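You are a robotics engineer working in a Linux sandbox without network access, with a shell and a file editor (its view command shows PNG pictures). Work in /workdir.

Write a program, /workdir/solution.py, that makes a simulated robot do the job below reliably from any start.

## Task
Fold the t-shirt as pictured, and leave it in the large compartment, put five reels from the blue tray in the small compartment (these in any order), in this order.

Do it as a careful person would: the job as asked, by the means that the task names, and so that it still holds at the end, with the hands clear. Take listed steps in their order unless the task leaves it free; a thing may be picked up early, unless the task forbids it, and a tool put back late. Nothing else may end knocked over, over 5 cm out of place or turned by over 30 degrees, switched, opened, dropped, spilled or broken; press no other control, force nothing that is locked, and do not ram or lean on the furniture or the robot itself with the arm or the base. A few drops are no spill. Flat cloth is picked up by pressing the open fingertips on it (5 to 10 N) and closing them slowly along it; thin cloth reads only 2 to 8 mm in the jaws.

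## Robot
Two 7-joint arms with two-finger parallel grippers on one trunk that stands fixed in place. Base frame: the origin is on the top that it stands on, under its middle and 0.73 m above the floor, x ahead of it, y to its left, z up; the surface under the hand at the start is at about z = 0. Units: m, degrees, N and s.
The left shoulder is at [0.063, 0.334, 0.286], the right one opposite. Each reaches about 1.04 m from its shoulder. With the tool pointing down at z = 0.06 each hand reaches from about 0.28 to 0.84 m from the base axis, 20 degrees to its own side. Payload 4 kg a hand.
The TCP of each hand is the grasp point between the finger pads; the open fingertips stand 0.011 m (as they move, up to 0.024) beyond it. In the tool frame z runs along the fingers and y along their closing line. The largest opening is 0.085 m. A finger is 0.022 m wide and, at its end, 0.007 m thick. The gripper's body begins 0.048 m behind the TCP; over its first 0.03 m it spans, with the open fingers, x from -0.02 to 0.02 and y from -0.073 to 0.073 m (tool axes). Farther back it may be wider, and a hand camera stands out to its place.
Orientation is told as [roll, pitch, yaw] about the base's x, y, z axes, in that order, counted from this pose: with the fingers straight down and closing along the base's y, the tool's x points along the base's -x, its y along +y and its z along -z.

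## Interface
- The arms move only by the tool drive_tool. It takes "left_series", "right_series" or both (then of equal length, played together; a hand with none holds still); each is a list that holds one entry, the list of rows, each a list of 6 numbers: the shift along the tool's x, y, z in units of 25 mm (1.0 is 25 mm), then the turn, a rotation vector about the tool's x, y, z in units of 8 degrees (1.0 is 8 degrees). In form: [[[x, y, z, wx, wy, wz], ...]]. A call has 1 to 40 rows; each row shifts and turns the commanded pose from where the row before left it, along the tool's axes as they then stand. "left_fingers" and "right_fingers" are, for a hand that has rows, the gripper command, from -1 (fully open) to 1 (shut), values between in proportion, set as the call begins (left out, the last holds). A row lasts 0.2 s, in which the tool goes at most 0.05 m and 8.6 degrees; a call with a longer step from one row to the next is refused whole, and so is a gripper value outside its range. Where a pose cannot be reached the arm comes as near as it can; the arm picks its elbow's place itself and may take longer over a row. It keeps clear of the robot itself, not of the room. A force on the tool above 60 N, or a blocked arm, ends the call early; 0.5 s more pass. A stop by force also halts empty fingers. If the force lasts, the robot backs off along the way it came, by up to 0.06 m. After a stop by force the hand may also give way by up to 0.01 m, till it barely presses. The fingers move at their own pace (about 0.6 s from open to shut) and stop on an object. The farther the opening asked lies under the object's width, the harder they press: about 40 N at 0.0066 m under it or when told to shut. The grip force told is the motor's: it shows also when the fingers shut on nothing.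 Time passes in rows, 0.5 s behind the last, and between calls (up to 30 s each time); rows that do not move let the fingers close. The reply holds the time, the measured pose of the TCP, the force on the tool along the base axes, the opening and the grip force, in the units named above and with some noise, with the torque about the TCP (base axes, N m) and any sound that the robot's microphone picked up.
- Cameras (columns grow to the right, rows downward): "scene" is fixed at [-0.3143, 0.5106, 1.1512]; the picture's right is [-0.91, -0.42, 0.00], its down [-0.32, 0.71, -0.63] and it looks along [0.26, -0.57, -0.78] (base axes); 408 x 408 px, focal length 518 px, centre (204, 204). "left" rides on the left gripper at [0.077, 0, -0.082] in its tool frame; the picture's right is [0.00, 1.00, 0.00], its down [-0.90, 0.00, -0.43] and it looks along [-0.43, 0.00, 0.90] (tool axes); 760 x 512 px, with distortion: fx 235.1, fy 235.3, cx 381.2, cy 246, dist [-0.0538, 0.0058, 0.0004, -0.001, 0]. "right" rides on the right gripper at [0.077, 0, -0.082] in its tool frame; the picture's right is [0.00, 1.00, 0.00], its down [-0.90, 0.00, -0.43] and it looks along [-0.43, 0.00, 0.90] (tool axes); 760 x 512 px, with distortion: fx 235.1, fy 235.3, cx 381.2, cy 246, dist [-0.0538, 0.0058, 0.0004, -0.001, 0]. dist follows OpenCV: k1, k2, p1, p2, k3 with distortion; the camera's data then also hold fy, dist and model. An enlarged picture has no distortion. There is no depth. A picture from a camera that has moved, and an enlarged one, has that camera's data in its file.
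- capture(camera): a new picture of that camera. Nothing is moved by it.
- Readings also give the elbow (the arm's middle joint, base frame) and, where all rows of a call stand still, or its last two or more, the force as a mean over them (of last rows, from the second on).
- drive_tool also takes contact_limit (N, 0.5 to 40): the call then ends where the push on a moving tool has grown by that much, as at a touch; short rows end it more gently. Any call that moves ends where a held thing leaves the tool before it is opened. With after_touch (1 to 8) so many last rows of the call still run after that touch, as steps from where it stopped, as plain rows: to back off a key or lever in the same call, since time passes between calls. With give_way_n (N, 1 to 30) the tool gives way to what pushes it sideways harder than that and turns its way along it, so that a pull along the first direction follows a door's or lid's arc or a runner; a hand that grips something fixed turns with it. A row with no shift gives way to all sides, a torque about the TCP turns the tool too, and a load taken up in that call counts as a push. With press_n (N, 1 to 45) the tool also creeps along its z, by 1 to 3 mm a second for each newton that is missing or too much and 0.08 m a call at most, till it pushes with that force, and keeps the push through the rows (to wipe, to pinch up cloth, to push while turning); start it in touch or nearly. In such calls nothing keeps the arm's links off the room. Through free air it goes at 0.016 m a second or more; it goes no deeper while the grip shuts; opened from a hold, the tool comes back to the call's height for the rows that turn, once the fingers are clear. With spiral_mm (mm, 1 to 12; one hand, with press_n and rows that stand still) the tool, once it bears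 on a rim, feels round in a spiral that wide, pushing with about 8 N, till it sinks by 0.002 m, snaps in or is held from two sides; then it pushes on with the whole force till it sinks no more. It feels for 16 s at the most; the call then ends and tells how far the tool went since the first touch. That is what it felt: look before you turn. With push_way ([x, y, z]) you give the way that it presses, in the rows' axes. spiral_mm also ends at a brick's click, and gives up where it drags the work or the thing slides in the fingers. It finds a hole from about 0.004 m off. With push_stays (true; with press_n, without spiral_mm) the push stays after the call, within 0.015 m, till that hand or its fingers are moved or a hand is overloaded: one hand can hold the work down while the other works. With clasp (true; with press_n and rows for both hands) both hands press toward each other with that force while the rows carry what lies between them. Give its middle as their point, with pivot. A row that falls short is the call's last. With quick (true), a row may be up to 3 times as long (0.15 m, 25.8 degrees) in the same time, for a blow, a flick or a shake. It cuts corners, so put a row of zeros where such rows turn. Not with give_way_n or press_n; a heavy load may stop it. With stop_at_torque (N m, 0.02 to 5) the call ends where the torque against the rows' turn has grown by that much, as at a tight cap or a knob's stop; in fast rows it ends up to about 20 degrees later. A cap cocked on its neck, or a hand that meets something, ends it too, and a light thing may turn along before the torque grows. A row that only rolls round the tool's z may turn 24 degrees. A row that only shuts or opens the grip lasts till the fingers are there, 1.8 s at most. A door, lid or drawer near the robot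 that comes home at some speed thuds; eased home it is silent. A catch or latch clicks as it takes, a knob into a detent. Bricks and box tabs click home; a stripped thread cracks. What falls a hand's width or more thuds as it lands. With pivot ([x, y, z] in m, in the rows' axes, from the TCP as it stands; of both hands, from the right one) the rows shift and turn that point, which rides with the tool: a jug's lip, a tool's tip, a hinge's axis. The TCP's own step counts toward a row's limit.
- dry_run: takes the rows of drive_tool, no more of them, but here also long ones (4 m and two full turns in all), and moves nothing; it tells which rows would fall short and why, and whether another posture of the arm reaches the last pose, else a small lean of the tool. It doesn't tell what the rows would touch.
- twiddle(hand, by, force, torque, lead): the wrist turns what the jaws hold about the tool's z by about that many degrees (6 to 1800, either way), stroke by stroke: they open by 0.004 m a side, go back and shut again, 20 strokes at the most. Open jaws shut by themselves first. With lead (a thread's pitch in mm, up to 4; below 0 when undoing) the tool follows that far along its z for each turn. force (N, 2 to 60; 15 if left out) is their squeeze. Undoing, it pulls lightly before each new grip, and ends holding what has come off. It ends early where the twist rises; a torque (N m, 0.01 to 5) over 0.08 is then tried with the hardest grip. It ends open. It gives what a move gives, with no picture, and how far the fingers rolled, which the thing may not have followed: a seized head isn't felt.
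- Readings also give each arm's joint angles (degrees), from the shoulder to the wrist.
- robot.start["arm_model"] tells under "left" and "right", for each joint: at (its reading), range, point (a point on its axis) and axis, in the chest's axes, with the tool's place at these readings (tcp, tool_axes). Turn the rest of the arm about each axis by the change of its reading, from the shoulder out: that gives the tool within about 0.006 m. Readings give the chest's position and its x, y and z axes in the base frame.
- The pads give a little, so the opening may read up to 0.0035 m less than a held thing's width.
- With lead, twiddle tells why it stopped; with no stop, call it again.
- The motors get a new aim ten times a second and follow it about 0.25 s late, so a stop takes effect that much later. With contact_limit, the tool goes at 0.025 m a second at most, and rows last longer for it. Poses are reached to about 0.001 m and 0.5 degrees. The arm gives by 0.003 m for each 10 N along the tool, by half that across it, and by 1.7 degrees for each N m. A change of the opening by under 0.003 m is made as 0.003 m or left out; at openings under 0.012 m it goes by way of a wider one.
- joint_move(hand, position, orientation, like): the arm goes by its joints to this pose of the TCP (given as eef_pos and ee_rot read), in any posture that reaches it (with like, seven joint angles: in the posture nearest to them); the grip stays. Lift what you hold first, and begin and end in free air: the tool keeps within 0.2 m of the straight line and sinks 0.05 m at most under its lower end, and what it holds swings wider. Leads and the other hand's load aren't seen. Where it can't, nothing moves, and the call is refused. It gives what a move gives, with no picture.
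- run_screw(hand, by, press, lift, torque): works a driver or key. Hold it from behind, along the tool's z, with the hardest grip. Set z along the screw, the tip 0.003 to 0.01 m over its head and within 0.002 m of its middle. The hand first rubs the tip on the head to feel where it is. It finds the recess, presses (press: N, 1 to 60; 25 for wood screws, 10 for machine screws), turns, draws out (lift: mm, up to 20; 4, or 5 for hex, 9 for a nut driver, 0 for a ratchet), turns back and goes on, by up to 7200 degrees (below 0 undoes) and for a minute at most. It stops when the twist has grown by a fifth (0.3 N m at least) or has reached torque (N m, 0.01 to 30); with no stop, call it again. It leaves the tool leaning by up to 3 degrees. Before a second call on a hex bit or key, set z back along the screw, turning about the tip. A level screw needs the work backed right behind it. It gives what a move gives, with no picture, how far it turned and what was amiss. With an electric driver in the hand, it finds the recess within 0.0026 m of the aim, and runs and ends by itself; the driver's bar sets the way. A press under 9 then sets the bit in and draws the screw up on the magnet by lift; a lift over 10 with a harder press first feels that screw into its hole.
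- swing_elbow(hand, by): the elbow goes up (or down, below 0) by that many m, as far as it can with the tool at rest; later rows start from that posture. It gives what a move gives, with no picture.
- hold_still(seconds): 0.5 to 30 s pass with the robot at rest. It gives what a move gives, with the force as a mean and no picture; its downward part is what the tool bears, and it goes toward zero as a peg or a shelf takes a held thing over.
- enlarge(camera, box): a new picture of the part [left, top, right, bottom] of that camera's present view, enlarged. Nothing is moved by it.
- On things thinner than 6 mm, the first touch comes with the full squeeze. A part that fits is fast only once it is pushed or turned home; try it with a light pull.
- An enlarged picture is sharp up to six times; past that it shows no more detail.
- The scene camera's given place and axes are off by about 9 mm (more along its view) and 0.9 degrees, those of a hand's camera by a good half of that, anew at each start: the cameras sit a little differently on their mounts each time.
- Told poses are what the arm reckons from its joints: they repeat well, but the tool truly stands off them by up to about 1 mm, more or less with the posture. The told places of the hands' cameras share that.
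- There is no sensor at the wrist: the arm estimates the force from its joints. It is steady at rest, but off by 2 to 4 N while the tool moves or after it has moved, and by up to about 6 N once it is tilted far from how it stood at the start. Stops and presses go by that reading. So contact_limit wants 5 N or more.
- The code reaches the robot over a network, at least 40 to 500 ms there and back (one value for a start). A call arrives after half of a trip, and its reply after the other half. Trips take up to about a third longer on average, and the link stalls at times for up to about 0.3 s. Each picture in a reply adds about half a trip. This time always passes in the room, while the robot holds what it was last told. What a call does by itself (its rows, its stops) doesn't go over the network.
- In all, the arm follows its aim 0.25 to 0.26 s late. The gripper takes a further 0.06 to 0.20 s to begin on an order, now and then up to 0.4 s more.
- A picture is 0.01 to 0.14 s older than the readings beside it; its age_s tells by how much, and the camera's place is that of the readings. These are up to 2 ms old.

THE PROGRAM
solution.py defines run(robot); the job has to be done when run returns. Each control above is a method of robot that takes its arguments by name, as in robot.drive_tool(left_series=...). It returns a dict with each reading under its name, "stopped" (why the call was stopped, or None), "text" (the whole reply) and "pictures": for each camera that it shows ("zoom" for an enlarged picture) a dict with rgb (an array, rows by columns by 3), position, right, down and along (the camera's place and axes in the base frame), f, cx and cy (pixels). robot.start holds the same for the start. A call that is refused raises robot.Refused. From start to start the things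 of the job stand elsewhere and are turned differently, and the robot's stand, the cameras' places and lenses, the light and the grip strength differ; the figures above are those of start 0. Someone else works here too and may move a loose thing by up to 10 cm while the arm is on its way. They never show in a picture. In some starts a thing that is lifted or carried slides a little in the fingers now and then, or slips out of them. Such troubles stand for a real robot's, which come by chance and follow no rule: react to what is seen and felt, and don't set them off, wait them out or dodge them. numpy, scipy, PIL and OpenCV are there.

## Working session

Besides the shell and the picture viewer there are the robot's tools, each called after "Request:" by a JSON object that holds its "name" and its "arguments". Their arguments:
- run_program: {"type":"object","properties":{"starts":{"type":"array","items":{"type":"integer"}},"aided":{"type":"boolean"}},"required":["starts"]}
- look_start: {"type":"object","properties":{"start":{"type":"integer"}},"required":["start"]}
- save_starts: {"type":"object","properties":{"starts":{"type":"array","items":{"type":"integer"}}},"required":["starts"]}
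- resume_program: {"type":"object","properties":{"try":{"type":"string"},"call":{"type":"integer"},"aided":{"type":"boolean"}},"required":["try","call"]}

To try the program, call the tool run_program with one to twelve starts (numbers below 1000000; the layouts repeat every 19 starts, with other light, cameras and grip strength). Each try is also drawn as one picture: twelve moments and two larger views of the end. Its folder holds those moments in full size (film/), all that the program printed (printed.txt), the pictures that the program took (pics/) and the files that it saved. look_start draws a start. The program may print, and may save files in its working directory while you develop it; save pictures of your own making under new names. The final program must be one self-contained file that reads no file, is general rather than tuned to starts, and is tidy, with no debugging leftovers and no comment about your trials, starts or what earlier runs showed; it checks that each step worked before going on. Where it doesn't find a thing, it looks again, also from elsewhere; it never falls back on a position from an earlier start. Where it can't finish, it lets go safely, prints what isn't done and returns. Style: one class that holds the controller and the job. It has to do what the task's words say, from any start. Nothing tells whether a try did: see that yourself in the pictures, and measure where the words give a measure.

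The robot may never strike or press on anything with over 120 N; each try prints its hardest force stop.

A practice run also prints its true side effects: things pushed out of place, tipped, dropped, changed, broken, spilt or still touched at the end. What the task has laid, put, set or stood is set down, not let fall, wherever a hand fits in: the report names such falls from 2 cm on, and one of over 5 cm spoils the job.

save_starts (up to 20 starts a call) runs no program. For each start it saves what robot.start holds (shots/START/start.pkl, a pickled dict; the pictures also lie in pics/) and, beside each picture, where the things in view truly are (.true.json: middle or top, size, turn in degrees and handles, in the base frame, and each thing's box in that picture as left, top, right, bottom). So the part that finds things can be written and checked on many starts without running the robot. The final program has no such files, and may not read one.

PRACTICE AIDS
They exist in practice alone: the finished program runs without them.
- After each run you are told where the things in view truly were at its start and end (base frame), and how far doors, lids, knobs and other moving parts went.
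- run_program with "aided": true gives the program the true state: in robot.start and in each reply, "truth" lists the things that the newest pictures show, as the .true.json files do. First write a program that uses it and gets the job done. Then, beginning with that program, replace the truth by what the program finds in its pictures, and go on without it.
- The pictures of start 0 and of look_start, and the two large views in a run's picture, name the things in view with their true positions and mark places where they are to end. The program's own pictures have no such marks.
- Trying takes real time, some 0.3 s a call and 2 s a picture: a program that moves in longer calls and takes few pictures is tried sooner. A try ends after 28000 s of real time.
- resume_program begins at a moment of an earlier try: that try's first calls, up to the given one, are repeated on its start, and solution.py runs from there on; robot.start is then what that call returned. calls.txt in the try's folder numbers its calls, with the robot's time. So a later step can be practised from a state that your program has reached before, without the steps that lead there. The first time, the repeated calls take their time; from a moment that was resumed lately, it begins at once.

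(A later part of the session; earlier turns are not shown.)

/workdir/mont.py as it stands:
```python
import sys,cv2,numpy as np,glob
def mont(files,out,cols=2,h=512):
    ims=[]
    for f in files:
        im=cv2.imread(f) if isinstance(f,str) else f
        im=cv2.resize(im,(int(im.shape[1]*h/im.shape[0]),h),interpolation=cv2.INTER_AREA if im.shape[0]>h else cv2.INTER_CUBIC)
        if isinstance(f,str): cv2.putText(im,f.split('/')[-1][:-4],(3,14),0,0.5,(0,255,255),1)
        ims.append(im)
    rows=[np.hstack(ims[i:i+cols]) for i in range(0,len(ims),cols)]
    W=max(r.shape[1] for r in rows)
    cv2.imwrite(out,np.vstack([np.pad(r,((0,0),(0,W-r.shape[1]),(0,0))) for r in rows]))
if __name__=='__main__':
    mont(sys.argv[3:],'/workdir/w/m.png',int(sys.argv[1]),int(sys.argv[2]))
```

```bash
cd /workdir; cat src/50_motion.py src/55_posture.py src/60_look.py
```

```text
class Packer:
    """The controller and the job."""

    def __init__(self, robot):
        self.robot = robot
        self.state = robot.start
        self.models = robot.start["arm_model"]
        self.chest = np.array(robot.start["chest position"])
        self.shut = dict.fromkeys(HANDS, False)
        self.mounts, self.wood = {}, {}
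        self.place, self.home = {}, {}      # where the leaflet and the kit tray are, and belong
        self.reels = []

    # ------------------------------------------------------------ arm model

    def pose(self, hand):
        return np.array(self.state[hand + "_eef_pos"]), rpy(*self.state[hand + "_ee_rot"])

    def gap(self, hand):
        return self.state[hand + "_finger_gap"]

    def tips(self, hand):
        position, rot = self.pose(hand)
        return position + TIPS * rot[:, 2]

    def holds(self, hand):
        return self.shut[hand] and self.gap(hand) > 0.001

    def base(self, hand):
        return np.array(self.models[hand]["point"][0][:2]) + self.chest[:2]

    def forward(self, hand, joints):
        """TCP, tool axes, and the points and axes of the joints."""
        model = self.models[hand]
        rot, shift = np.eye(3), self.chest.copy()
        points, axes = [], []
        for point, axis, zero, angle in zip(model["point"], model["axis"], model["at"], joints):
            points.append(rot @ point + shift)
            axes.append(rot @ axis)
            rot = rot @ turn(axis, angle - zero)
            shift = points[-1] - rot @ point
        return (rot @ model["tcp"] + shift, rot @ np.transpose(model["tool_axes"]),
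                np.array(points), np.array(axes))

    def awkwardness(self, hand, poses):
        """By how many degrees the arm would overstep its easy ranges, following these poses with the least motion."""
        joints = np.array(self.state[hand + "_joint angles"], float)
        low, high = np.transpose(self.models[hand]["range"]) + np.outer([1, -1], [15, 10, 80, 6, 15, 2, 15])
        worst = 0.0
        for position, rot in poses:
            for _ in range(2):
                tcp, axes, points, hinges = self.forward(hand, joints)
                error = np.r_[position - tcp, 0.3 * rotvec(rot @ axes.T)]
                jac = np.vstack([np.cross(hinges, tcp - points).T, 0.3 * hinges.T])
                step = jac.T @ np.linalg.solve(jac @ jac.T + 2e-4 * np.eye(6), error)
                joints = joints + np.clip(np.degrees(step), -25, 25)
            worst = max(worst, np.max(low - joints), np.max(joints - high))
        return worst + np.sum(np.maximum(low - joints, 0) + np.maximum(joints - high, 0))

    # ------------------------------------------------------------ motion

    @staticmethod
    def between(start, end, turns=0):
        """A function 0..1 -> pose from start to end, with the length and the angle of that way."""
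        (p0, r0), (p1, r1) = start, end
        axis = np.cross(r0[:, 2], r1[:, 2])
        lean = np.degrees(np.arctan2(np.linalg.norm(axis), r0[:, 2] @ r1[:, 2]))
        axis = unit(axis)
        rest = (turn(axis, lean) @ r0).T @ r1
        spin = np.degrees(np.arctan2(rest[1, 0], rest[0, 0])) + 360 * turns

        def pose(t):
            return p0 + t * (p1 - p0), turn(axis, t * lean) @ r0 @ turn(UP, t * spin)
        return pose, np.linalg.norm(p1 - p0), np.hypot(lean, spin)

    def way_round(self, hand, start, end):
        """The waypoint for the pose end, with the hand rolling the way that suits its wrist."""
        ways = {turns: self.between(start, end, turns) for turns in (0, 1, -1)}
        costs = {}
        for turns in sorted(ways, key=lambda k: ways[k][2])[:2]:
            pose, length, angle = ways[turns]
            steps = np.linspace(0, 1, int(max(length / 0.05, angle / 12)) + 2)
            costs[turns] = self.awkwardness(hand, map(pose, steps)) + 0.03 * angle
            if costs[turns] < 5.4:
                break
        return (*end, min(costs, key=costs.get))

    def call(self, name, **arguments):
        try:
            self.state = {**self.state, **getattr(self.robot, name)(**arguments)}
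        except self.robot.Refused as refusal:
            raise Failed(f"{name} was refused: {refusal}")
        return self.state

    def drive(self, paths, speed=0.2, spin=40.0, gaps=None, rest=0, **options):
        """Take the hands through their waypoints together. Returns why it stopped early, or None.

        A waypoint is a position, or (position, tool axes), or (position, tool axes, whole turns on the way).
        """
        legs = {}
        for hand, waypoints in paths.items():
            last, legs[hand] = self.pose(hand), []
            for waypoint in waypoints:
                if not isinstance(waypoint, tuple):
                    waypoint = (waypoint, last[1])
                end = (np.asarray(waypoint[0], float), waypoint[1])
                legs[hand].append(self.between(last, end, *waypoint[2:]))
                last = end
        times = {hand: np.array([max(length / speed, angle / spin, 1e-3) for _, length, angle in leg])
                 for hand, leg in legs.items()}
        if len({len(t) for t in times.values()}) == 1:
            times = dict.fromkeys(times, np.max(list(times.values()), axis=0))
        count = int(np.ceil(max(t.sum() for t in times.values()) / 0.2))
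        rows = {}
        for hand, leg in legs.items():
            ends = np.r_[0, np.cumsum(times[hand])]
            marks = np.interp(np.linspace(0, ends[-1], count + 1), ends, np.arange(len(ends)))
            poses = [leg[i][0](m - i) for m in marks for i in [min(int(m), len(leg) - 1)]]
            if min(wall_room(*pose) for pose in poses) < min(wall_room(*poses[0]), 0.0) - 0.004:
                raise Failed(f"the {hand} hand would touch the wall")
            rows[hand] = [np.r_[r0.T @ (p1 - p0) / 0.025, np.degrees(rotvec(r0.T @ r1)) / 8].tolist()
                          for (p0, r0), (p1, r1) in zip(poses, poses[1:])] + [[0.0] * 6] * rest
        if speed > 0.24 or spin > 42:
            options["quick"] = True
        for hand, gap in (gaps or {}).items():
            options[hand + "_fingers"] = self.finger_command(hand, gap)
        for first in range(0, count + rest, 40):
            series = {hand + "_series": [r[first:first + 40]] for hand, r in rows.items()}
            if self.call("drive_tool", **series, **options)["stopped"]:
                return self.state["stopped"]
        return None

    def move(self, paths, *pace, **options):
        """The same, for a way on which nothing should stop the hands."""
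        stopped = self.drive(paths, *pace, **options)
        if stopped:
            raise Failed(stopped)
        for hand, waypoints in paths.items():
            goal = waypoints[-1][0] if isinstance(waypoints[-1], tuple) else waypoints[-1]
            if np.linalg.norm(self.pose(hand)[0] - goal) > 0.02:
                raise Failed("an arm fell short of its goal")

    def feel_to(self, hand, goal):
        """Go gently to a pose, unless the hand is stopped twice by a touch. Returns how far off it ends."""
        for _ in range(2):
            if not self.drive({hand: [goal]}, contact_limit=10):
                break
        return np.linalg.norm(self.pose(hand)[0] - goal[0])

    def finger_command(self, hand, gap):
        self.shut[hand] = gap == 0
        return float(np.clip(1 - 2 * gap / OPEN, -1, 1))

    def jaws(self, gaps, rows=1, **options):
        """Set the openings with the arms at rest."""
        for hand, gap in gaps.items():
            options[hand + "_series"] = [[[0.0] * 6] * rows]
            options[hand + "_fingers"] = self.finger_command(hand, gap)
        self.call("drive_tool", **options)

    def strain(self, hand, tcp, along):
        """How far (m) the wrist lies outside its easy room, for fingers pointing these ways."""
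        wrist = tcp - WRIST * along
        flat = wrist[..., :2] - self.base(hand)
        radius = np.linalg.norm(flat, axis=-1)
        rise = wrist[..., 2] - self.chest[2]
        span = np.hypot(radius, rise)
        bend = np.arccos(np.clip((span ** 2 + FOREARM ** 2 - UPPER_ARM ** 2) / (2 * span * FOREARM), -1, 1))
        slope = np.arctan2(rise, radius) - bend
        outward = np.sum(along[..., :2] * flat, axis=-1) / radius
        kink = np.degrees(np.arccos(np.clip(outward * np.cos(slope) + along[..., 2] * np.sin(slope), -1, 1)))
        excess = [0.22 - radius, 0.258 - span, span - 0.705, (kink - 108) / 200,
                  wrist[..., 0] - (WALL - 0.06), 0.14 - np.hypot(wrist[..., 0], wrist[..., 1])]
        return sum(np.maximum(e, 0) for e in excess)

    def easy(self, hand, tcp, closing, camera=None, lean=(0.0, 0.0), level=False):
        """A pose with the fingers as near to pointing down as the arm allows with ease.

        closing is the level closing line, camera the side on which the camera should ride,
        lean the wanted level part of the fingers' way. With level, both tips stay equally high.
        """
        tcp, closing = np.asarray(tcp, float), unit(closing[:2])
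        steps = np.arange(-0.9, 0.901, 0.03)
        across, lengthwise = np.meshgrid(steps, [0.0] if level else steps)
        flat = (across[..., None] * left_of(closing) + lengthwise[..., None] * closing).reshape(-1, 2)
        flat = flat[np.linalg.norm(flat, axis=1) < 0.95]
        along = np.c_[flat, -np.sqrt(1 - np.sum(flat ** 2, axis=1))]
        cost = np.sum((flat - lean) ** 2, axis=1) + 30 * self.strain(hand, tcp, along)
        rot = tool(along[np.argmin(cost)], at(closing, 0))
        if camera is None:
            camera = tcp[:2] - self.base(hand)
        rot = flip_if(rot, rot[:2, 0] @ np.asarray(camera)[:2] < 0)
        return tcp, rot

    def fingers_at(self, hand, xy, z, camera, lean=(0.0, 0.0), level=False):
        """An easy pose with the closed fingertips at this place and the camera on this side."""
        camera = np.asarray(camera, float)
        return with_tips_at(xy, z, self.easy(hand, at(xy, z + TIPS), left_of(camera), camera, lean, level)[1])

    def travel(self, goals, gaps=None, height=0.2):
        """Take empty hands to these poses, crossing the bench no lower than height."""
        paths = {}
        for hand, (position, rot) in goals.items():
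            lifted = raised(self.pose(hand), max(height - self.pose(hand)[0][2], 0.0))
            over = at(position, max(position[2], height)), rot
            paths[hand] = [lifted, self.way_round(hand, lifted, over), position]
        self.move(paths, 0.36, 75.0, gaps=gaps)

    def rest_pose(self, hand):
        return np.array([0.45, 0.28 if hand == "left" else -0.55, 0.3]), rpy(yaw=180)

    def set_upright(self, hand, position, rot, inward=0.0):
        """Go by the joints to a pose in free air, arriving with the elbow over the arm, or so many degrees inward."""
        swing = bearing(position[:2] - WRIST * rot[:2, 2] - self.base(hand))
        roll = (swing - bearing(rot[:, 0]) + 180) % 360 - 180
        like = [inward - SIDE[hand] * swing, 20.0, inward, 85.0, 0.0, 75.0, SIDE[hand] * roll]
        angles = Rotation.from_matrix(rot @ DOWN).as_euler("xyz", degrees=True)
        self.call("joint_move", hand=hand, position=position.tolist(), orientation=angles.tolist(),
                  like=[float(np.clip(a, -174, 174)) for a in like])

    def lift_off(self, hand):
        """Lift an empty hand off the bench, easing its wrist on the way."""
        position, rot = self.pose(hand)
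        if position[2] < 0.12:
            roll = SIDE[hand] * self.state[hand + "_joint angles"][6]
            rot = turn(UP, roll - np.clip(roll, -130, 130)) @ rot
            self.drive({hand: [self.easy(hand, [min(position[0], 0.54), position[1], 0.16], rot[:, 1], rot[:, 0])]})

    def rest(self, *hands):
        """Take empty hands to their own sides, high over the bench."""
        self.take_stand({hand: self.rest_pose(hand) for hand in hands or HANDS}, 0.15)

    def take_stand(self, goals, height):
        """Take empty hands to poses in free air, and bring up an elbow that has swung aside."""
        away = {hand: goal for hand, goal in goals.items() if np.linalg.norm(self.pose(hand)[0] - goal[0]) > 0.01}
        if away:
            try:
                self.travel(away, height=height)
            except Failed:
                for hand in away:
                    self.lift_off(hand)
        for hand, goal in goals.items():
            joints = self.state[hand + "_joint angles"]
            if np.linalg.norm(self.pose(hand)[0] - goal[0]) > 0.02 or max(abs(joints[2]), abs(joints[4])) > 35:
                self.set_upright(hand, *goal)
    # ------------------------------------------------------------ looking

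    def raw_picture(self, hand, box=None):
        reply = self.call("enlarge", camera=hand, box=box) if box else self.call("capture", camera=hand)
        return self.prepared(reply["pictures"]["zoom" if box else hand])

    @staticmethod
    def prepared(picture):
        cam = dict(picture, **{key: np.array(picture[key], float) for key in ("position", "right", "down", "along")})
        cam["free"] = free_of_gripper(cam)
        return cam

    def corrected(self, hand, cam):
        return dict(remounted(cam, self.mounts[hand]), wood=self.wood[hand],
                    tint=chroma(cam["rgb"], 0.7) - self.wood[hand])

    def picture(self, hand, box=None):
        return self.corrected(hand, self.raw_picture(hand, box))

    def survey(self):
        """Look around with both hands: learn how the cameras sit, and find the rigid things."""
        self.take_stand({hand: (np.array([0.33, -0.175 + s * 0.345, 0.33]), DOWN) for hand, s in SIDE.items()}, 0.35)
        pictures = [(hand, self.raw_picture(hand)) for hand in HANDS]
        for x, out, z, side, lean in ((0.30, 0.02, 0.27, 125, (0.35, -0.25)), (0.36, -0.02, 0.36, 70, (-0.2, -0.3)),
                                      (0.28, 0.04, 0.25, 15, (0.1, 0.1)), (0.33, 0.0, 0.33, -40, (0.2, -0.35)),
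                                      (0.30, 0.0, 0.33, 0, (0.3, 0.0))):
            paths = {}
            for hand, s in SIDE.items():
                camera = heading(-s * side)
                goal = self.easy(hand, [x, -0.2 + s * (0.3 + out), z], left_of(camera), camera, (lean[0], s * lean[1]))
                paths[hand] = [self.way_round(hand, self.pose(hand), goal)]
            self.drive(paths, 0.3, 70, dict.fromkeys(HANDS, OPEN))
            pictures += [(hand, self.raw_picture(hand)) for hand in HANDS]
        self.mounts = mount_offsets(pictures)
        for hand in HANDS:
            self.wood[hand] = np.median([wood_colour(cam) for h, cam in pictures if h == hand], axis=0)
        cams = [self.corrected(hand, cam) for hand, cam in pictures]
        self.reels = reels_in(cams[2], (0.0, 0.5, -0.05, 0.38))
        for thing, y in ((LEAFLET, -0.25), (KIT_TRAY, -0.55)):
            if not self.spot(thing, cams[-2:]):
                self.look_for(thing, y)

    def spot(self, thing, cams):
        """Search these pictures for a rigid thing, and note its place."""
        pose, score = search(thing, cams)
        pose = refine(thing, cams, pose) if score > 0.6 else None
        if pose is not None:
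            self.place[thing.name] = pose
        return pose is not None

    def look_for(self, thing, y):
        """Find a rigid thing that was last about at this y, looking from one place after another."""
        self.rest()
        for shift, z in ((0.0, 0.33), (0.15, 0.38), (-0.15, 0.38), (0.3, 0.35), (-0.3, 0.35)):
            there = float(np.clip(y + shift, -0.75, 0.15))
            hand = "left" if there > -0.2 else "right"
            self.travel({hand: self.easy(hand, [0.3, there, z], (0, 1), (1, 0), (0.3, 0))}, {hand: OPEN}, 0.33)
            found = self.spot(thing, [self.picture(hand)])
            self.rest(hand)
            if found:
                return
        raise Failed(f"the {thing.name} was not found")

    def confirm(self, thing, hand):
        """Whether the hand's camera, where it is, sees the thing about at its noted place."""
        pose = refine(thing, [self.picture(hand)], self.place[thing.name])
        if pose is not None:
            self.place[thing.name] = pose
        return pose is not None

    def overview(self, hand="left", y=MIDDLE):
        """A picture of the middle of the bench from straight above."""
        self.travel({hand: (np.array([0.375, y, 0.39]), rpy(0, 5, 0))}, {hand: OPEN})
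        return self.picture(hand, [140, 0, 620, 300])

    def see_shirt(self, z=0.003):
        """Clear the view and look at the shirt, whose edges are about at height z."""
        self.rest()
        for hand, y in (("left", MIDDLE), ("left", 0.05), ("right", -0.55)):
            shirt = shirt_in(self.overview(hand, y), z)
            if shirt:
                return shirt
            self.rest(hand)
        raise Failed("the shirt was not found")
```

```bash
cd /workdir; cat dev.py; cat exp18.py; cat data.py; cat t_tips.py; cat mkdata.py
```

```text
import sys,os,time,glob,pickle,json
import numpy as np, cv2
def build(root='/workdir/src'):
    return ''.join(open(f).read() for f in sorted(glob.glob(root+'/*.py')))
exec(compile(build(),'built','exec'),globals())
def save(p,im): cv2.imwrite(p,np.ascontiguousarray(im[...,::-1] if im.ndim==3 else im))
def load(p):
    c=json.load(open(p.replace('.png','.json')))
    for k in('position','right','down','along'): c[k]=np.array(c[k])
    c['rgb']=cv2.imread(p)[...,::-1].copy(); return c
def ortho(c,x0=-0.1,x1=0.7,y0=-0.8,y1=0.45,res=0.002,z=0):
    X,Y=np.meshgrid(np.arange(x1,x0,-res),np.arange(y1,y0,-res),indexing='ij')
    uv=project(c,np.stack([X,Y,np.full_like(X,z)],-1)).astype(np.float32)
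    return cv2.remap(c['rgb'],uv[...,0],uv[...,1],cv2.INTER_CUBIC)
def grid(im,x1=0.7,y1=0.45,res=0.002,step=0.1):
    im=im.copy()
    for k in np.arange(-2,2,step):
        r=int(round((x1-k)/res)); c=int(round((y1-k)/res))
        if 0<=r<im.shape[0]: im[r,::6]=(0,0,255); cv2.putText(im,f'{k:.2f}',(2,r-2),0,0.35,(0,0,255),1)
        if 0<=c<im.shape[1]: im[::6,c]=(0,0,255); cv2.putText(im,f'{k:.2f}',(c+2,10),0,0.35,(0,0,255),1)
    return im
def runno():
    import re; return int(re.search(r'runs/(\d+)',os.getcwd()).group(1))
def stno():
    import re; return int(re.search(r'start(\d+)',os.getcwd()).group(1))
def truth0(name,st=None):
    st=stno() if st is None else st
    for c in('scene','left','right'):
        for t in json.load(open(f'/workdir/shots/{st%19}/pics/000_{c}.true.json'))['things']:
            if name in t['name']: return t
    if name=='kit tray':
        t,d=(truth0('large comp',st),LARGE) if truth0('large comp',st) else (truth0('small comp',st),SMALL)
        t=dict(t or dict(top=[0.22,-0.57],yaw=-90)); t['centre']=list(np.array(t['top'][:2])-d*heading(t['yaw']+90)); return t

import traceback, functools
def short(a):
    if isinstance(a,np.ndarray):
        if a.ndim==1 and len(a)<=12: return '['+','.join(f'{v:.3f}' for v in a)+']'
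        return f'<{a.shape}>'
    if isinstance(a,(float,np.floating)): return f'{a:.3f}'
    if isinstance(a,(list,tuple)): return '('+','.join(map(short,a[:6]))+')'
    if isinstance(a,dict): return '{'+','.join(f'{k}:{short(v)}' for k,v in list(a.items())[:2])+'}'
    if isinstance(a,SimpleNamespace):
        if hasattr(a,'name'): return a.name
        if hasattr(a,'widths'): return f'pose{short(a.pose)} w{mm(a.widths)} near{mm(a.near)} far{mm(a.far)}'
        return 'shirt'
    if callable(a): return 'f'
    return str(a)[:80]
def mm(a): return str((np.array(a)*1000).round().astype(int).tolist()).replace(', ',',')
D=None
def px(sh,p): return tuple(((sh.view.corner-np.asarray(p)[:2])[::-1]*1000).round().astype(int).tolist())
def resave(sh):
    if hasattr(sh,'file'): cv2.imwrite(sh.file,sh.im[:600,170:970,::-1],[cv2.IMWRITE_JPEG_QUALITY,88])
_shirt_in,_match,_settle,_tip_near,_refine,_search,_reels_in=shirt_in,match,settle,tip_near,refine,search,reels_in
def shirt_in(cam,*a):
    sh=_shirt_in(cam,*a)
    if D is not None:
        if sh is None: D.log('   no shirt')
        else:
            sh.im=sh.view.rgb.copy()
            for p in sh.border[::2]: sh.im[px(sh,p)[1]%sh.im.shape[0],px(sh,p)[0]%sh.im.shape[1]]=(0,255,0)
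            sh.file=f's{D.n:03d}.jpg'; resave(sh)
            D.log(f'   shirt {sh.file} mid{mm(sh.middle)} area {sh.mask.sum()/1e6:.3f} print {(sh.pale&sh.mask).sum()/1e6/PRINT_AREA:.2f}')
    return sh
def overlay(sh,corners,pose,col):
    if hasattr(sh,'im'):
        P=placed(pose,corners)
        for a,b in zip(P,P[1:]): cv2.line(sh.im,px(sh,a),px(sh,b),col,1)
        resave(sh)
def match(sh,corners):
    global D
    d,D=D,None
    try: r=_match(sh,corners)
    finally: D=d
    if D is not None:
        D.log(f'   match {len(corners)} {short(r[0])} {r[1]:.2f}')
        if r[1]>0.6: overlay(sh,corners,r[0],(0,0,255) if len(corners)==4 else (255,255,0))
    return r
def settle(sh,corners,pose):
    r=_settle(sh,corners,pose)
    if D is not None: D.log(f'   settle {len(corners)} {short(r[0])} {r[1]:.2f}'); overlay(sh,corners,r[0],(0,255,255))
    return r
def tip_near(sh,guess,*a):
    r=_tip_near(sh,guess,*a)
    if D is not None:
        D.log(f'   tip guess{mm(guess)} -> {mm(r)}')
        if hasattr(sh,'im'): cv2.circle(sh.im,px(sh,r),4,(255,0,0),1); resave(sh)
    return r
def refine(thing,cams,pose):
    r=_refine(thing,cams,pose)
    if D is not None: D.log(f'   refine {thing.name} {short(pose)} -> {short(r)}', D.true(thing.name))
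    return r
def search(thing,cams):
    r=_search(thing,cams)
    if D is not None: D.log(f'   search {thing.name} {short(r)}')
    return r
def reels_in(cam,area):
    r=_reels_in(cam,area)
    if D is not None: D.log(f'   reels {mm(r)}', 'true '+mm([t['centre'][:2] for t in D.truth or [] if t['name']=='reel']) if D.truth else '')
    return r
KEEP=('models','chest','shut','mounts','wood','place','home','reels')
def states(run):
    out={}
    with open(f'/workdir/runs/{run}/states.pkl','rb') as f:
        while True:
            try: n,z=pickle.load(f)
            except EOFError: return out
            out[n]=z
class Dev(Packer):
    def __init__(s,robot,resume=None):
        global D
        D=s; s.logf=open('log.txt','w',buffering=1); s.n=0; s.t0=time.time(); s.truth=robot.start.get('truth'); s.depth=0; s.sf=open('states.pkl','wb'); s.last=''
        if resume:
            z=states(resume[0])[resume[1]]; robot.start['arm_model']=z['models']; robot.start.setdefault('chest position',z['chest'])
        super().__init__(robot)
        if resume: s.__dict__.update(z); s.n=resume[1]
    def log(s,*a): print(*a,file=s.logf)
    def true(s,name):
        for t in s.truth or []:
            if name in t['name']:
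                a=(t['yaw']+180)%180-90; c=np.array(t['centre'][:2])
                if name=='leaflet': c=c-0.0965*heading(a)
                return f'true {short(np.r_[c,a])}'
        return ''
    def dump(s): pickle.dump((s.n,{k:v for k,v in s.__dict__.items() if k not in('robot','state','logf','sf','truth','n','depth','last','t0')}),s.sf); s.sf.flush()
    def call(s,name,**k):
        s.dump()
        r=super().call(name,**k); s.n+=1
        hs=[h for h in HANDS if h+'_series' in k or k.get('hand')==h]
        for h in hs:
            s.log(f"#{s.n} {r['time']:.0f}s/{time.time()-s.t0:.0f} {h[0]}{'J' if name=='joint_move' else ''} {mm(r[h+'_eef_pos'])} {[int(round(a)) for a in r[h+'_ee_rot']]} F{[int(round(f)) for f in r[h+'_wrist_force']]} g{r[h+'_finger_gap']*1000:.1f} q{[int(a) for a in r[h+'_joint angles']]}".replace(', ',','), ('STOP '+r['stopped'][:70]) if r['stopped'] else '')
        if not hs: s.log(f"#{s.n} {r['time']:.0f}s {name} {k.get('camera','')}")
        ex=[l for l in r['text'].split('\n') if not l.startswith(('left','right','time','chest','stopped')) and 'so far' not in l and 'pics/' not in l and l.strip() and l!='taken' and 'of its own' not in l]
        if ex: s.log('   !!',str(ex)[:200])
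        if r.get('truth'):
            s.truth=r['truth']
            for t in s.truth:
                if 'shirt' in t['name']:
                    l=f"   S top {mm(t['top_z'])} own {mm(t['own_corners'])} neck {mm(t['neck'])} open {t['lies_open']}"
                    if l!=s.last: s.log(l)
                    s.last=l
        return r
    def go(s,f):
        try: f()
        except Exception: s.log(traceback.format_exc()); print(traceback.format_exc()[-600:])
        s.dump()
def traced(name):
    f=getattr(Packer,name)
    def g(s,*a,**k):
        s.log(f"{'>'*(s.depth+1)} {name} @{s.n} {s.state['time']:.0f}s "+' '.join(map(short,a))); s.depth+=1
        try:
            r=f(s,*a,**k)
            if r is not None: s.log(f"{'<'*s.depth} {name} {short(r)}")
            return r
        except Failed as e:
            s.log(f"{'<'*s.depth} {name} FAILED @{s.n} {e}"); raise
        finally: s.depth-=1
    setattr(Dev,name,g)
import inspect as _i
QUIET='pose gap tips holds base forward awkwardness way_round call drive move finger_command jaws strain easy fingers_at travel rest_pose lift_off rest take_stand raw_picture corrected picture spot confirm overview tray_grip check_hold carry facing touch_down span straight_up tip_grip arc in_small slot_pose reel_grip attempt work see_shirt approach __init__ release'.split()
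for _n,_f in list(Packer.__dict__.items()):
    if _i.isfunction(_f) and _n not in QUIET and not _n.startswith('_'): traced(_n)
def pic_of(run,n):
    """the corrected picture that call n of a run took"""
    calls=[l.split() for l in open(f'/workdir/runs/{run}/calls.txt')]
    P=sorted(f for f in glob.glob(f'/workdir/runs/{run}/pics/*.png') if not os.path.basename(f).startswith('000_'))
    shots=[int(c[0]) for c in calls if c[-1] in('capture','enlarge')]
    f=P[len(P)-1-shots[::-1].index(n)] if len(P)<len(shots) else P[shots.index(n)]
    hand=[l.split()[3] for l in open(f'/workdir/runs/{run}/log.txt') if l.startswith(f'#{n} ')][0]
    S=states(run); z=S[max(S)]; cam=Packer.prepared(load(f)); cam['file']=f
    return dict(remounted(cam,z['mounts'][hand]),wood=z['wood'][hand],tint=chroma(cam['rgb'],0.7)-z['wood'][hand])
def sub(p,a,b):
    p='/workdir/src/'+[f for f in sorted(os.listdir('/workdir/src')) if f.startswith(p)][0]
    s=open(p).read(); assert s.count(a)==1,(p,s.count(a),a); open(p,'w').write(s.replace(a,b))
import sys; sys.path.insert(0,'/workdir')
import dev
from dev import *
dev.PATIENCE=640
def run(robot):
    s=Dev(robot)
    if stno()%2: s.far_grip=(0.362,0.143,0.057)
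    s.log('VARIANT',s.far_grip)
    s.go(s.work)
from dev import *
from mont import mont
_x,_y=np.meshgrid(np.arange(WALL,0,-0.001),np.arange(0.42,-0.75,-0.001),indexing='ij'); _xy=np.dstack([_x,_y])
def records(*files):
    out=[]
    for f in files:
        for d in pickle.load(open('/workdir/w/'+f,'rb')):
            un=lambda a:np.unpackbits(a)[:d['shape'][0]*d['shape'][1]].reshape(d['shape'])>0
            mask=un(d['mask']); view=SimpleNamespace(res=0.001,corner=np.array([WALL,0.42]),xy=_xy)
            d['sh']=SimpleNamespace(view=view,mask=mask,pale=un(d['pale']),border=d['border'],normals=d['normals'],middle=_xy[mask].mean(0),area=mask.sum()/1e6)
            d['tag']=f"{d['run'][1:3]}.{d['run'].split('start')[1]}.{d['n']}"; out.append(d)
    return out
NAMES=['hB','hA','sA','sB','nk']
def label(d,p,r=0.035):
    dist=np.linalg.norm(d['S'][:,:2]-p,axis=1); return '+'.join(NAMES[k] for k in np.argsort(dist) if dist[k]<r) or '--'
def tile(d,marks=(),text=''):
    im=cv2.imdecode(d['jpg'],1)
    for p,col in marks: cv2.circle(im,px(d['sh'],p),11,col,4)
    for k,p in enumerate(d['S'][:4]): cv2.putText(im,NAMES[k],px(d['sh'],p),0,0.9,(255,255,255),2)
    im=im[20:470,270:870].copy(); im[:,:4]=0; cv2.putText(im,d['tag']+' '+text,(8,440),0,1.15,(255,0,0),3); return im
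from data import *
R=[d for d in records('d25.pkl','d26.pkl') if d['step'] in('shake_out','take_sleeves','lay_by_sleeves')]
def corners(sh):
    share=sample(sh.view,cv2.filter2D(sh.mask.astype(np.float32),-1,disc(35)/disc(35).sum()),sh.border)
    out=[]
    for k in np.argsort(share):
        if share[k]<0.4 and all(np.linalg.norm(sh.border[k]-p)>0.05 for p,_ in out): out.append((sh.border[k],share[k]))
    return out
ims=[]
for d in R:
    sh=d['sh']; pose,share=match(sh,HEM)
    if share>0.85 and sh.area>0.1: continue
    C=corners(sh); free=[c for c in C if c[0][0]<0.5]
    L,Rr=(sh.border[np.argmax(sh.border@heading(a))] for a in(60,-60))
    if not free: print(d['tag'],'none'); ims.append(tile(d)); continue
    tip,s=min(free,key=lambda c:c[1]+0.7*c[0][0])
    hull=cv2.convexHull(sh.border.astype(np.float32))
    def notch(a,b):
        u=unit(b-a); n=left_of(u); n=n*np.sign(n@(sh.middle-a)); t=np.linspace(0.03,0.2,35); pts=a+t[:,None,None]*u+np.arange(0,0.1,0.001)[:,None]*n
        return np.argmax(sample(sh.view,sh.mask,pts)>0.5,1).max()
    print(f"{d['tag']:10} tip {label(d,tip):6} {s:.2f} {mm(tip):12} L {label(d,L,0.05):6} {np.linalg.norm(L-tip):.3f} n{notch(tip,L):3} R {label(d,Rr,0.05):6} {np.linalg.norm(Rr-tip):.3f} n{notch(tip,Rr):3} H {share:.2f} {pose[2]:.0f} A {sh.area:.3f}")
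    ims.append(tile(d,[(tip,(0,255,0))]))
print(len(ims)); mont(ims[:60],'w/m.png',8,180); mont(ims[60:],'w/m2.png',8,180)
import sys,glob,re,json,functools
from dev import *
import dev
dev.states=functools.lru_cache(2)(dev.states)
out=[]
for pat in sys.argv[2:]:
  for R in sorted(glob.glob('/workdir/runs/'+pat)):
    L=open(R+'/log.txt').read().split('\n'); S=None; step=None; run=R.split('/')[-1]
    for i,l in enumerate(L):
        if l.startswith('   S top'): S=np.array(json.loads(re.search(r'own (\S+)',l)[1])+[json.loads(re.search(r'neck (\S+)',l)[1])])/1000
        m=re.match(r'>+ (shake_out|take_sleeves|lay_by_sleeves|lay_by_hem|recover|survey) ',l)
        if m: step=m[1]
        if l.startswith('   shirt s') and L[i+1].startswith('   match 4'):
            n=int(l.split()[1][1:4])
            try: sh=dev._shirt_in(pic_of(run,n))
            except Exception as e: print(run,n,e); continue
            if sh is None: continue
            v=sh.view; out.append(dict(run=run,n=n,step=step,S=S,mask=np.packbits(sh.mask),shape=sh.mask.shape,pale=np.packbits(sh.pale),border=sh.border,normals=sh.normals,jpg=cv2.imencode('.jpg',v.rgb[...,::-1])[1]))
pickle.dump(out,open(sys.argv[1],'wb')); print(len(out))
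```

```bash
cd /workdir; cat chain.py folds.py summ.py show.sh; ls runs | tail -30; ls w | head -50
```

```text
import sys,glob,re,cv2,numpy as np
from mont import mont
# the states that the spread loop saw, with the pinches that followed
pats,cols,h=sys.argv[1].split(','),int(sys.argv[2]),int(sys.argv[3])
ims=[]
for pat in pats:
  for R in sorted(glob.glob('/workdir/runs/'+pat)):
    L=open(R+'/log.txt').read().split('\n'); row=[]; on=False
    for i,l in enumerate(L):
        if l.startswith('   shirt s'):
            on=L[i+1].startswith('   match 4')
            if on: row.append([l.split()[1],[],' '.join(m.split()[-1] for m in L[i+1:i+5] if 'match' in m)])
        if re.match(r'>+ pinch ',l) and on: row[-1][1]+=[(h_[0],float(x),float(y)) for h_,x,y in re.findall(r'(left|right):\(\[([-\d.]+),([-\d.]+)',l)]; on=False
    for f,ps,t in row[1:]:
        im=cv2.imread(R+'/'+f)
        for h_,x,y in ps: cv2.circle(im,(int((0.42-y)*1000)-170,int((0.65-x)*1000)),9,(0,255,0) if h_=='l' else (0,0,255),3)
        im=im[:520,100:720]; cv2.putText(im,f"{R[-2:]} {f[:4]} {t}",(3,505),0,1.0,(255,0,0),2); ims.append(im)
    ims+=[np.zeros((520,620,3),np.uint8)]*(-len(ims)%cols)
mont(ims,'/workdir/w/m.png',cols,h)
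import sys,glob,re,cv2,numpy as np
from mont import mont
pats,cols,h=sys.argv[1].split(','),int(sys.argv[2]),int(sys.argv[3])
ims=[]
for pat in pats:
  for R in sorted(glob.glob('/workdir/runs/'+pat)):
    L=open(R+'/log.txt').read().split('\n'); on=False; rows=[]; last=None
    for i,l in enumerate(L):
        if re.match(r'>+ fold_sides ',l): on=True; rows.append([last])
        if re.match(r'>+ (spread|pack_reels|recover) ',l): on=False
        if l.startswith('   shirt s'):
            last=[l.split()[1],[]]
            if on: rows[-1].append(last)
        if re.match(r'>+ pinch ',l) and on: last[1]+=[(h_[0],float(x),float(y)) for h_,x,y in re.findall(r'(left|right):\(\[([-\d.]+),([-\d.]+)',l)]
    for row in rows:
        for f,ps in row[:cols]:
            im=cv2.imread(R+'/'+f)
            for h_,x,y in ps:
                if x>0.3: cv2.circle(im,(int((0.42-y)*1000)-170,int((0.65-x)*1000)),5,(0,255,0) if h_=='l' else (0,0,255),2)
            im=im[20:530,140:660]; cv2.putText(im,f"{R[-10:]} {f[:4]}",(3,503),0,0.8,(255,0,0),2); ims.append(im)
        ims+=[np.zeros((510,520,3),np.uint8)]*(cols-len(row[:cols]))
mont(ims,'/workdir/w/m.png',cols,h)
import sys,glob,re
# one line per start: the chain of steps
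for R in sorted(glob.glob('/workdir/runs/'+sys.argv[1])):
    out=[]; L=open(R+'/log.txt').read().split('\n')
    for l in L:
        m=re.match(r'>+ (\w+) @(\d+) (\d+)s',l)
        if m and m[1] in 'shake_out lay_by_sleeves lay_by_hem fold_sides fold_hem turn_into_tray inspect pack_reels return_tray return_leaflet look_for shift'.split(): out.append(f"{m[1].replace('_','')[:7]}@{m[2]}")
        if m and m[1]=='draw_out': out.append('d')
        m=re.match(r'<+ (\w+) FAILED @(\d+) (.*)',l)
        if m and not (out and out[-1].startswith('!') and f'@{m[2]}' in out[-1]): out.append(f"!{m[1]}@{m[2]}({' '.join(m[3].split()[1:4])})")
    print(R.split('/')[-1][4:],re.findall(r'#\d+ (\d+s/\d+)','\n'.join(L))[-1],' '.join(out))
#!/bin/bash
# compact log of a run: show.sh RUNDIR-pattern [all]
for R in $(ls -d /workdir/runs/$1); do echo "=== $R"; if [ -n "$2" ]; then sed 's/ q\[[^]]*\]//' $R/log.txt | cut -c1-200; else grep -vE '^#[0-9]+ [0-9/s]+ [^S]*$' $R/log.txt | sed 's/ q\[[^]]*\]//' | cut -c1-200; fi; tail -5 $R/printed.txt; done
023_start26
023_start27
023_start28
023_start29
023_start30
024_start0
025_start31
025_start32
025_start33
025_start34
025_start35
025_start36
025_start37
025_start38
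025_start39
025_start40
025_start41
025_start42
026_start43
026_start44
026_start45
026_start46
026_start47
026_start48
026_start49
026_start50
026_start51
026_start52
026_start53
026_start54
cal.pkl
col.py
d25.pkl
d26.pkl
heaps.pkl
leaf.py
log.txt
m.png
m1.png
m2.png
o.png
o19.py
scenes0.png
scenes1.png
states.pkl
```

```bash
cd /workdir; python t_tips.py > w/tips.txt; cat w/tips.txt
```

```text
23.19.71   tip sB     0.30 [250,-273]   L sA     0.467 n  0 R --     0.340 n 38 H 0.66 -179 A 0.100
23.19.165  tip sA     0.31 [265,-27]    L hA     0.342 n 55 R sB     0.505 n  0 H 0.63 14 A 0.108
23.21.71   tip sB     0.29 [264,-293]   L sA     0.480 n  0 R hB     0.333 n 46 H 0.65 84 A 0.102
23.21.121  tip sB     0.30 [306,-226]   L sA     0.414 n  0 R hB     0.320 n 35 H 0.68 -177 A 0.079
23.21.155  tip sA     0.29 [271,-237]   L --     0.424 n  0 R hA     0.345 n 58 H 0.63 -17 A 0.088
23.22.71   tip hA     0.32 [376,-120]   L hB     0.294 n  5 R sA     0.354 n  5 H 0.74 33 A 0.054
23.22.88   tip hA     0.32 [380,-147]   L hB     0.297 n  1 R sA     0.322 n  0 H 0.65 -177 A 0.058
23.22.98   tip hB     0.28 [425,61]     L sB     0.147 n 50 R sA     0.468 n  0 H 0.65 -178 A 0.050
23.22.125  tip --     0.39 [389,-55]    L sB     0.235 n  9 R sA     0.393 n  0 H 0.64 176 A 0.063
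23.23.70   tip sB     0.30 [336,24]     L --     0.256 n 31 R sA     0.489 n  0 H 0.72 -181 A 0.086
23.23.80   tip hB     0.27 [269,-10]    L sB     0.316 n 53 R sA     0.490 n  0 H 0.66 -181 A 0.072
23.23.98   tip sB     0.29 [281,-15]    L hB     0.312 n 57 R sA     0.485 n  0 H 0.65 13 A 0.084
23.23.149  tip sB     0.31 [268,-38]    L hB     0.338 n 61 R sA     0.451 n  0 H 0.63 16 A 0.097
23.23.199  tip sB     0.29 [271,-26]    L hB     0.321 n 56 R sA     0.492 n  0 H 0.63 15 A 0.090
23.24.72   tip sB     0.29 [256,-274]   L sA     0.459 n  0 R hB     0.347 n 52 H 0.64 -179 A 0.098
23.24.145  tip sB     0.32 [271,-285]   L sA     0.480 n  0 R hB     0.324 n 55 H 0.64 -179 A 0.091
23.25.72   tip sA     0.30 [315,6]      L hA     0.262 n 62 R sB     0.493 n  0 H 0.62 -183 A 0.087
23.26.72   tip sB     0.31 [262,-38]    L hB     0.339 n 56 R sA     0.496 n  0 H 0.64 14 A 0.089
23.26.123  tip sA     0.29 [266,-304]   L sB     0.495 n  0 R hA     0.288 n 58 H 0.64 -12 A 0.098
23.26.200  tip sB     0.29 [270,-299]   L sA     0.489 n  0 R hB     0.326 n 60 H 0.62 -178 A 0.097
23.28.72   tip sB     0.30 [263,-35]    L hB     0.330 n 50 R sA     0.482 n  0 H 0.65 13 A 0.096
23.28.139  tip sB     0.32 [258,-277]   L sA     0.488 n  0 R hB     0.333 n 43 H 0.64 -14 A 0.096
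23.29.71   tip hA     0.32 [333,-123]   L sB     0.324 n  0 R sA     0.375 n 15 H 0.77 47 A 0.080
23.29.98   tip hB     0.30 [304,-59]    L hA     0.299 n  3 R nk     0.415 n  0 H 0.76 -63 A 0.091
23.29.116  tip sB     0.29 [306,-116]   L hB     0.340 n 18 R --     0.407 n  0 H 0.74 -179 A 0.087
23.29.159  tip hB     0.29 [332,-159]   L sB     0.346 n  1 R sA     0.349 n  1 H 0.75 -44 A 0.065
23.29.177  tip sB     0.31 [278,-16]    L hB     0.280 n 56 R sA     0.491 n  0 H 0.65 -178 A 0.091
23.30.71   tip sB     0.30 [247,-45]    L hB     0.355 n 57 R sA     0.492 n  0 H 0.66 179 A 0.096
25.31.73   tip hA     0.32 [342,-150]   L hB+sB  0.312 n  0 R sA     0.353 n 31 H 0.85 -35 A 0.061
25.31.101  tip sA     0.29 [284,-101]   L hA     0.330 n 33 R --     0.430 n  0 H 0.62 25 A 0.087
25.31.195  tip sA     0.32 [303,17]     L hA     0.276 n 55 R sB     0.490 n  0 H 0.64 8 A 0.090
25.32.213  tip hB     0.29 [303,-259]   L nk     0.433 n  0 R hA     0.309 n  0 H 0.76 64 A 0.087
25.33.94   tip sB     0.31 [273,-290]   L sA     0.461 n  0 R hB     0.322 n 56 H 0.70 -180 A 0.087
25.34.74   tip sB     0.29 [322,19]     L hB     0.257 n 48 R sA     0.493 n  0 H 0.64 177 A 0.088
25.35.72   tip sB     0.29 [258,-276]   L sA     0.465 n  0 R hB     0.340 n 58 H 0.64 -16 A 0.100
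25.36.73   tip sB     0.32 [263,-267]   L sA     0.478 n  0 R hB     0.345 n 58 H 0.63 -14 A 0.101
25.37.73   tip sB     0.30 [264,-277]   L sA     0.449 n  0 R hB     0.336 n 59 H 0.63 -15 A 0.093
25.37.177  tip sB     0.31 [302,-139]   L hB     0.350 n 12 R sA     0.381 n  0 H 0.74 -50 A 0.074
25.38.73   tip sB     0.30 [267,-263]   L sA     0.477 n  0 R hB     0.342 n 59 H 0.63 -19 A 0.087
25.39.73   tip hA     0.32 [360,-128]   L sB     0.308 n  0 R sA     0.351 n 21 H 0.71 -44 A 0.056
25.39.101  tip hB     0.32 [314,-41]    L hA     0.289 n  7 R nk     0.441 n  0 H 0.69 -67 A 0.092
25.39.129  tip sB     0.29 [332,-181]   L hB     0.354 n  6 R --     0.333 n  0 H 0.69 -179 A 0.089
25.39.157  tip hB     0.28 [303,-50]    L hA     0.297 n  1 R nk     0.441 n  0 H 0.77 -65 A 0.092
25.39.175  tip sB     0.32 [315,-112]   L hB     0.323 n 21 R --     0.395 n  0 H 0.64 23 A 0.086
25.39.207  tip hB     0.30 [353,-191]   L sB     0.348 n  9 R hA     0.311 n  0 H 0.76 -37 A 0.060
25.40.73   tip sB     0.31 [255,-261]   L sA     0.457 n  0 R hB     0.343 n 47 H 0.66 67 A 0.098
25.40.167  tip sB     0.27 [269,-305]   L sA     0.483 n  0 R hB     0.315 n 61 H 0.65 -9 A 0.101
25.41.73   tip hA     0.29 [349,-132]   L hB+sB  0.309 n  0 R sA     0.356 n 15 H 0.65 -45 A 0.056
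25.41.95   tip hA     0.32 [370,-130]   L hB+sB  0.304 n  3 R sA     0.365 n 13 H 0.75 37 A 0.053
25.41.112  tip hA     0.30 [373,-138]   L hB     0.301 n  3 R sA     0.366 n  6 H 0.63 33 A 0.055
25.41.130  tip hA     0.31 [377,-157]   L hB+sB  0.302 n  4 R sA     0.352 n 17 H 0.71 36 A 0.053
25.41.147  tip hA     0.31 [376,-102]   L hB+sB  0.291 n  5 R sA     0.362 n 17 H 0.70 33 A 0.053
25.41.164  tip hA     0.32 [357,-137]   L hB     0.308 n  0 R sA     0.360 n  0 H 0.59 -178 A 0.058
25.41.175  tip hB     0.27 [406,89]     L sB     0.160 n 98 R sA     0.517 n  0 H 0.70 -181 A 0.052
25.42.73   tip hA     0.29 [354,-104]   L hB     0.290 n  1 R sA     0.379 n  0 H 0.50 177 A 0.059
25.42.84   tip hB     0.28 [396,95]     L sB     0.169 n 52 R sA     0.523 n  0 H 0.67 -181 A 0.053
25.42.101  tip sB     0.30 [272,-55]    L hB     0.294 n 59 R sA     0.489 n  0 H 0.64 -179 A 0.089
25.42.178  tip --     0.33 [447,-212]   L hB+sB  0.325 n  2 R sA     0.225 n  0 H 0.66 176 A 0.046
25.42.188  tip --     0.33 [451,-218]   L hB+sB  0.325 n  2 R sA     0.225 n  1 H 0.66 -183 A 0.045
25.42.206  tip --     0.32 [399,-27]    L hB     0.193 n 24 R sA     0.428 n  6 H 0.62 24 A 0.048
26.43.72   tip --     0.35 [346,-75]    L sA     0.265 n  0 R hB     0.386 n  0 H 0.63 -8 A 0.077
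26.43.89   tip sA     0.30 [360,66]     L nk     0.191 n 38 R hB     0.481 n  8 H 0.58 178 A 0.080
26.43.106  tip sB     0.30 [288,-270]   L sA     0.445 n  0 R hB     0.286 n 52 H 0.60 -175 A 0.083
26.43.195  tip sA     0.32 [331,-66]    L hA     0.263 n 32 R sB     0.410 n  0 H 0.60 18 A 0.072
26.43.213  tip hA     0.26 [373,-166]   L sA     0.305 n 31 R hB+sB  0.300 n  0 H 0.58 35 A 0.051
26.43.231  tip sA     0.29 [320,-14]    L hA     0.271 n 39 R sB     0.452 n  0 H 0.61 181 A 0.073
26.44.117  tip sA     0.27 [308,-28]    L hA     0.271 n 45 R sB     0.456 n  0 H 0.60 180 A 0.076
26.45.63   tip sB     0.31 [278,-264]   L sA     0.465 n  0 R hB     0.331 n 34 H 0.65 68 A 0.087
26.45.91   tip --     0.29 [326,-228]   L --     0.401 n  0 R --     0.297 n  0 H 0.71 58 A 0.073
26.45.119  tip --     0.39 [351,-184]   L --     0.350 n  0 R hA     0.309 n  2 H 0.70 -181 A 0.080
26.45.147  tip --     0.32 [351,-230]   L --     0.402 n  0 R hB     0.268 n  0 H 0.68 -180 A 0.086
26.45.165  tip --     0.32 [377,-223]   L --     0.368 n  0 R hA     0.247 n  0 H 0.58 -178 A 0.072
26.45.182  tip sB     0.32 [341,-179]   L --     0.352 n  0 R hB     0.311 n 10 H 0.59 171 A 0.074
26.45.221  tip hB     0.28 [318,-210]   L --     0.400 n  0 R hA     0.314 n  0 H 0.79 54 A 0.080
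26.45.260  tip hA     0.31 [360,-210]   L nk     0.378 n  4 R hB     0.289 n  5 H 0.68 50 A 0.064
26.46.63   tip sB     0.31 [288,-271]   L sA     0.470 n  0 R hB     0.322 n 48 H 0.61 -16 A 0.084
26.46.91   tip sA     0.34 [348,-206]   L --     0.382 n  0 R hA     0.300 n 11 H 0.69 -180 A 0.085
26.46.108  tip sB     0.32 [336,-125]   L --     0.317 n  0 R hB     0.344 n 14 H 0.61 -43 A 0.065
26.46.126  tip sA     0.31 [333,-260]   L sB     0.432 n  0 R hA     0.277 n 35 H 0.67 -177 A 0.081
26.46.154  tip hB     0.28 [352,-249]   L --     0.407 n  0 R hA     0.269 n 16 H 0.66 -180 A 0.078
26.46.172  tip --     0.37 [385,17]     L --     0.208 n  1 R hB     0.451 n  0 H 0.72 -180 A 0.073
26.46.200  tip --     0.31 [344,-255]   L nk     0.418 n  0 R hA     0.262 n  9 H 0.68 -19 A 0.081
26.46.217  tip sA     0.29 [296,-276]   L sB     0.471 n  0 R hA     0.306 n 62 H 0.62 179 A 0.083
26.46.235  tip sB     0.32 [353,-125]   L nk     0.304 n  0 R hB+hA  0.342 n 53 H 0.67 -176 A 0.063
26.46.253  tip sA     0.31 [342,-249]   L sB     0.412 n  0 R hA     0.280 n 34 H 0.65 -180 A 0.075
26.46.270  tip --     0.23 [368,-116]   L nk     0.289 n  0 R --     0.322 n 22 H 0.79 -180 A 0.071
26.47.63   tip sB     0.32 [281,-265]   L sA     0.475 n  0 R hB     0.320 n 43 H 0.64 67 A 0.086
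26.47.73   tip hB     0.30 [255,-281]   L sA     0.429 n  0 R sB     0.336 n 36 H 0.98 -11 A 0.098
26.47.124  tip sA     0.29 [325,-12]    L hA     0.262 n 56 R sB     0.466 n  0 H 0.67 -180 A 0.081
26.47.134  tip hA     0.30 [263,13]     L sA     0.315 n 41 R sB     0.512 n  0 H 1.00 2 A 0.099
26.47.193  tip sA     0.31 [284,-29]    L hA     0.344 n 38 R sB     0.471 n  0 H 0.63 16 A 0.085
26.48.63   tip sB     0.30 [282,-272]   L sA     0.473 n  0 R hB     0.320 n 48 H 0.65 71 A 0.088
26.48.225  tip hA     0.33 [351,-216]   L --     0.389 n  0 R hB     0.283 n  0 H 0.71 177 A 0.070
26.48.241  tip sB     0.31 [296,-275]   L sA     0.440 n  0 R hB     0.314 n 56 H 0.63 -170 A 0.080
26.48.251  tip hB     0.29 [259,-277]   L sA     0.467 n  0 R sB     0.323 n 46 H 1.00 -8 A 0.100
26.49.63   tip sB     0.30 [272,-272]   L sA     0.467 n  0 R hB     0.334 n 42 H 0.64 70 A 0.083
26.49.124  tip sA     0.27 [316,-6]     L hA     0.281 n 59 R sB     0.472 n  0 H 0.65 181 A 0.077
26.49.213  tip sA     0.33 [320,-30]    L hA     0.279 n 48 R sB     0.449 n  0 H 0.65 14 A 0.071
26.50.63   tip sB     0.31 [287,-268]   L sA     0.466 n  0 R hB     0.319 n 34 H 0.60 -180 A 0.083
26.50.102  tip --     0.32 [358,-286]   L nk     0.435 n  0 R hB     0.242 n  3 H 0.69 -179 A 0.082
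26.50.119  tip --     0.34 [361,-76]    L sA     0.260 n  3 R hB     0.367 n  0 H 0.66 -176 A 0.073
26.50.129  tip hB     0.24 [392,-403]   L sA     0.490 n  0 R sB     0.183 n 47 H 0.67 -179 A 0.054
26.50.147  tip --     0.30 [371,-7]     L --     0.232 n  0 R hB     0.437 n 21 H 0.73 -181 A 0.088
26.50.164  tip sB     0.30 [314,-257]   L sA     0.451 n  0 R hB     0.297 n 42 H 0.66 -19 A 0.078
26.50.181  tip --     0.33 [356,-267]   L --     0.405 n  0 R hB     0.238 n 17 H 0.64 -185 A 0.073
26.50.198  tip sB     0.31 [327,-264]   L sA     0.451 n  0 R hB     0.282 n 35 H 0.62 -20 A 0.075
26.50.215  tip --     0.30 [358,-258]   L --     0.393 n  0 R hB     0.247 n  8 H 0.57 -173 A 0.076
26.50.232  tip sB     0.29 [346,-266]   L sA     0.432 n  0 R hB     0.273 n 31 H 0.66 -19 A 0.073
26.50.249  tip sB     0.33 [338,-161]   L --     0.321 n  0 R hB     0.320 n  1 H 0.59 60 A 0.076
26.50.266  tip sB     0.31 [328,-284]   L sA     0.430 n  0 R hB     0.275 n 46 H 0.63 -16 A 0.078
26.51.63   tip sB     0.32 [292,-263]   L sA     0.428 n  0 R hB     0.319 n 47 H 0.62 -177 A 0.083
26.51.80   tip sB     0.31 [340,-132]   L --     0.318 n  0 R hB     0.345 n  1 H 0.60 -183 A 0.078
26.51.97   tip sB     0.31 [304,-268]   L sA     0.454 n  0 R hB     0.299 n 34 H 0.61 -20 A 0.073
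26.51.125  tip --     0.32 [364,-289]   L nk     0.438 n  0 R hB     0.230 n 10 H 0.67 177 A 0.082
26.51.142  tip sB     0.31 [302,-269]   L sA     0.460 n  0 R hB     0.305 n 54 H 0.62 -16 A 0.076
26.51.192  tip hA+sB  0.33 [359,-182]   L --     0.359 n  0 R hB     0.311 n  0 H 0.65 44 A 0.075
26.51.231  tip sA     0.31 [345,-111]   L nk     0.288 n  0 R hA     0.339 n 52 H 0.66 -176 A 0.065
26.51.253  tip sB     0.30 [296,-251]   L sA     0.451 n  0 R hB     0.318 n 53 H 0.60 -19 A 0.084
26.52.73   tip hB     0.29 [345,-124]   L hA+sA  0.313 n  0 R sB     0.355 n 23 H 0.74 -43 A 0.058
26.52.91   tip sB     0.29 [315,-55]    L hB     0.297 n 39 R sA     0.431 n  0 H 0.65 16 A 0.087
26.52.140  tip --     0.27 [391,-229]   L --     0.371 n  0 R hB     0.241 n 20 H 0.59 -175 A 0.063
26.52.168  tip sA     0.29 [295,-259]   L sB     0.457 n  0 R hA     0.302 n 61 H 0.61 -180 A 0.091
26.52.217  tip hA     0.31 [350,-187]   L sA     0.368 n 12 R hB     0.311 n  0 H 0.81 46 A 0.068
26.52.234  tip --     0.31 [356,-201]   L --     0.380 n  0 R hB     0.290 n 15 H 0.62 -181 A 0.071
26.53.63   tip sB     0.30 [272,-266]   L sA     0.445 n  0 R hB     0.314 n 48 H 0.62 70 A 0.091
26.53.73   tip hB     0.27 [263,-268]   L sA     0.453 n  0 R sB     0.324 n 47 H 0.98 -9 A 0.098
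26.53.166  tip hB     0.28 [378,-52]    L hA     0.205 n 19 R --     0.393 n  0 H 0.64 -177 A 0.081
26.53.184  tip hA     0.27 [342,-93]    L hB     0.256 n  1 R --     0.396 n  0 H 0.63 -174 A 0.077
26.53.212  tip hB     0.31 [348,-91]    L hA     0.287 n  1 R --     0.382 n  0 H 0.75 -179 A 0.074
26.53.230  tip sB     0.33 [332,-126]   L hB     0.317 n  4 R --     0.364 n  0 H 0.66 -179 A 0.082
130
```

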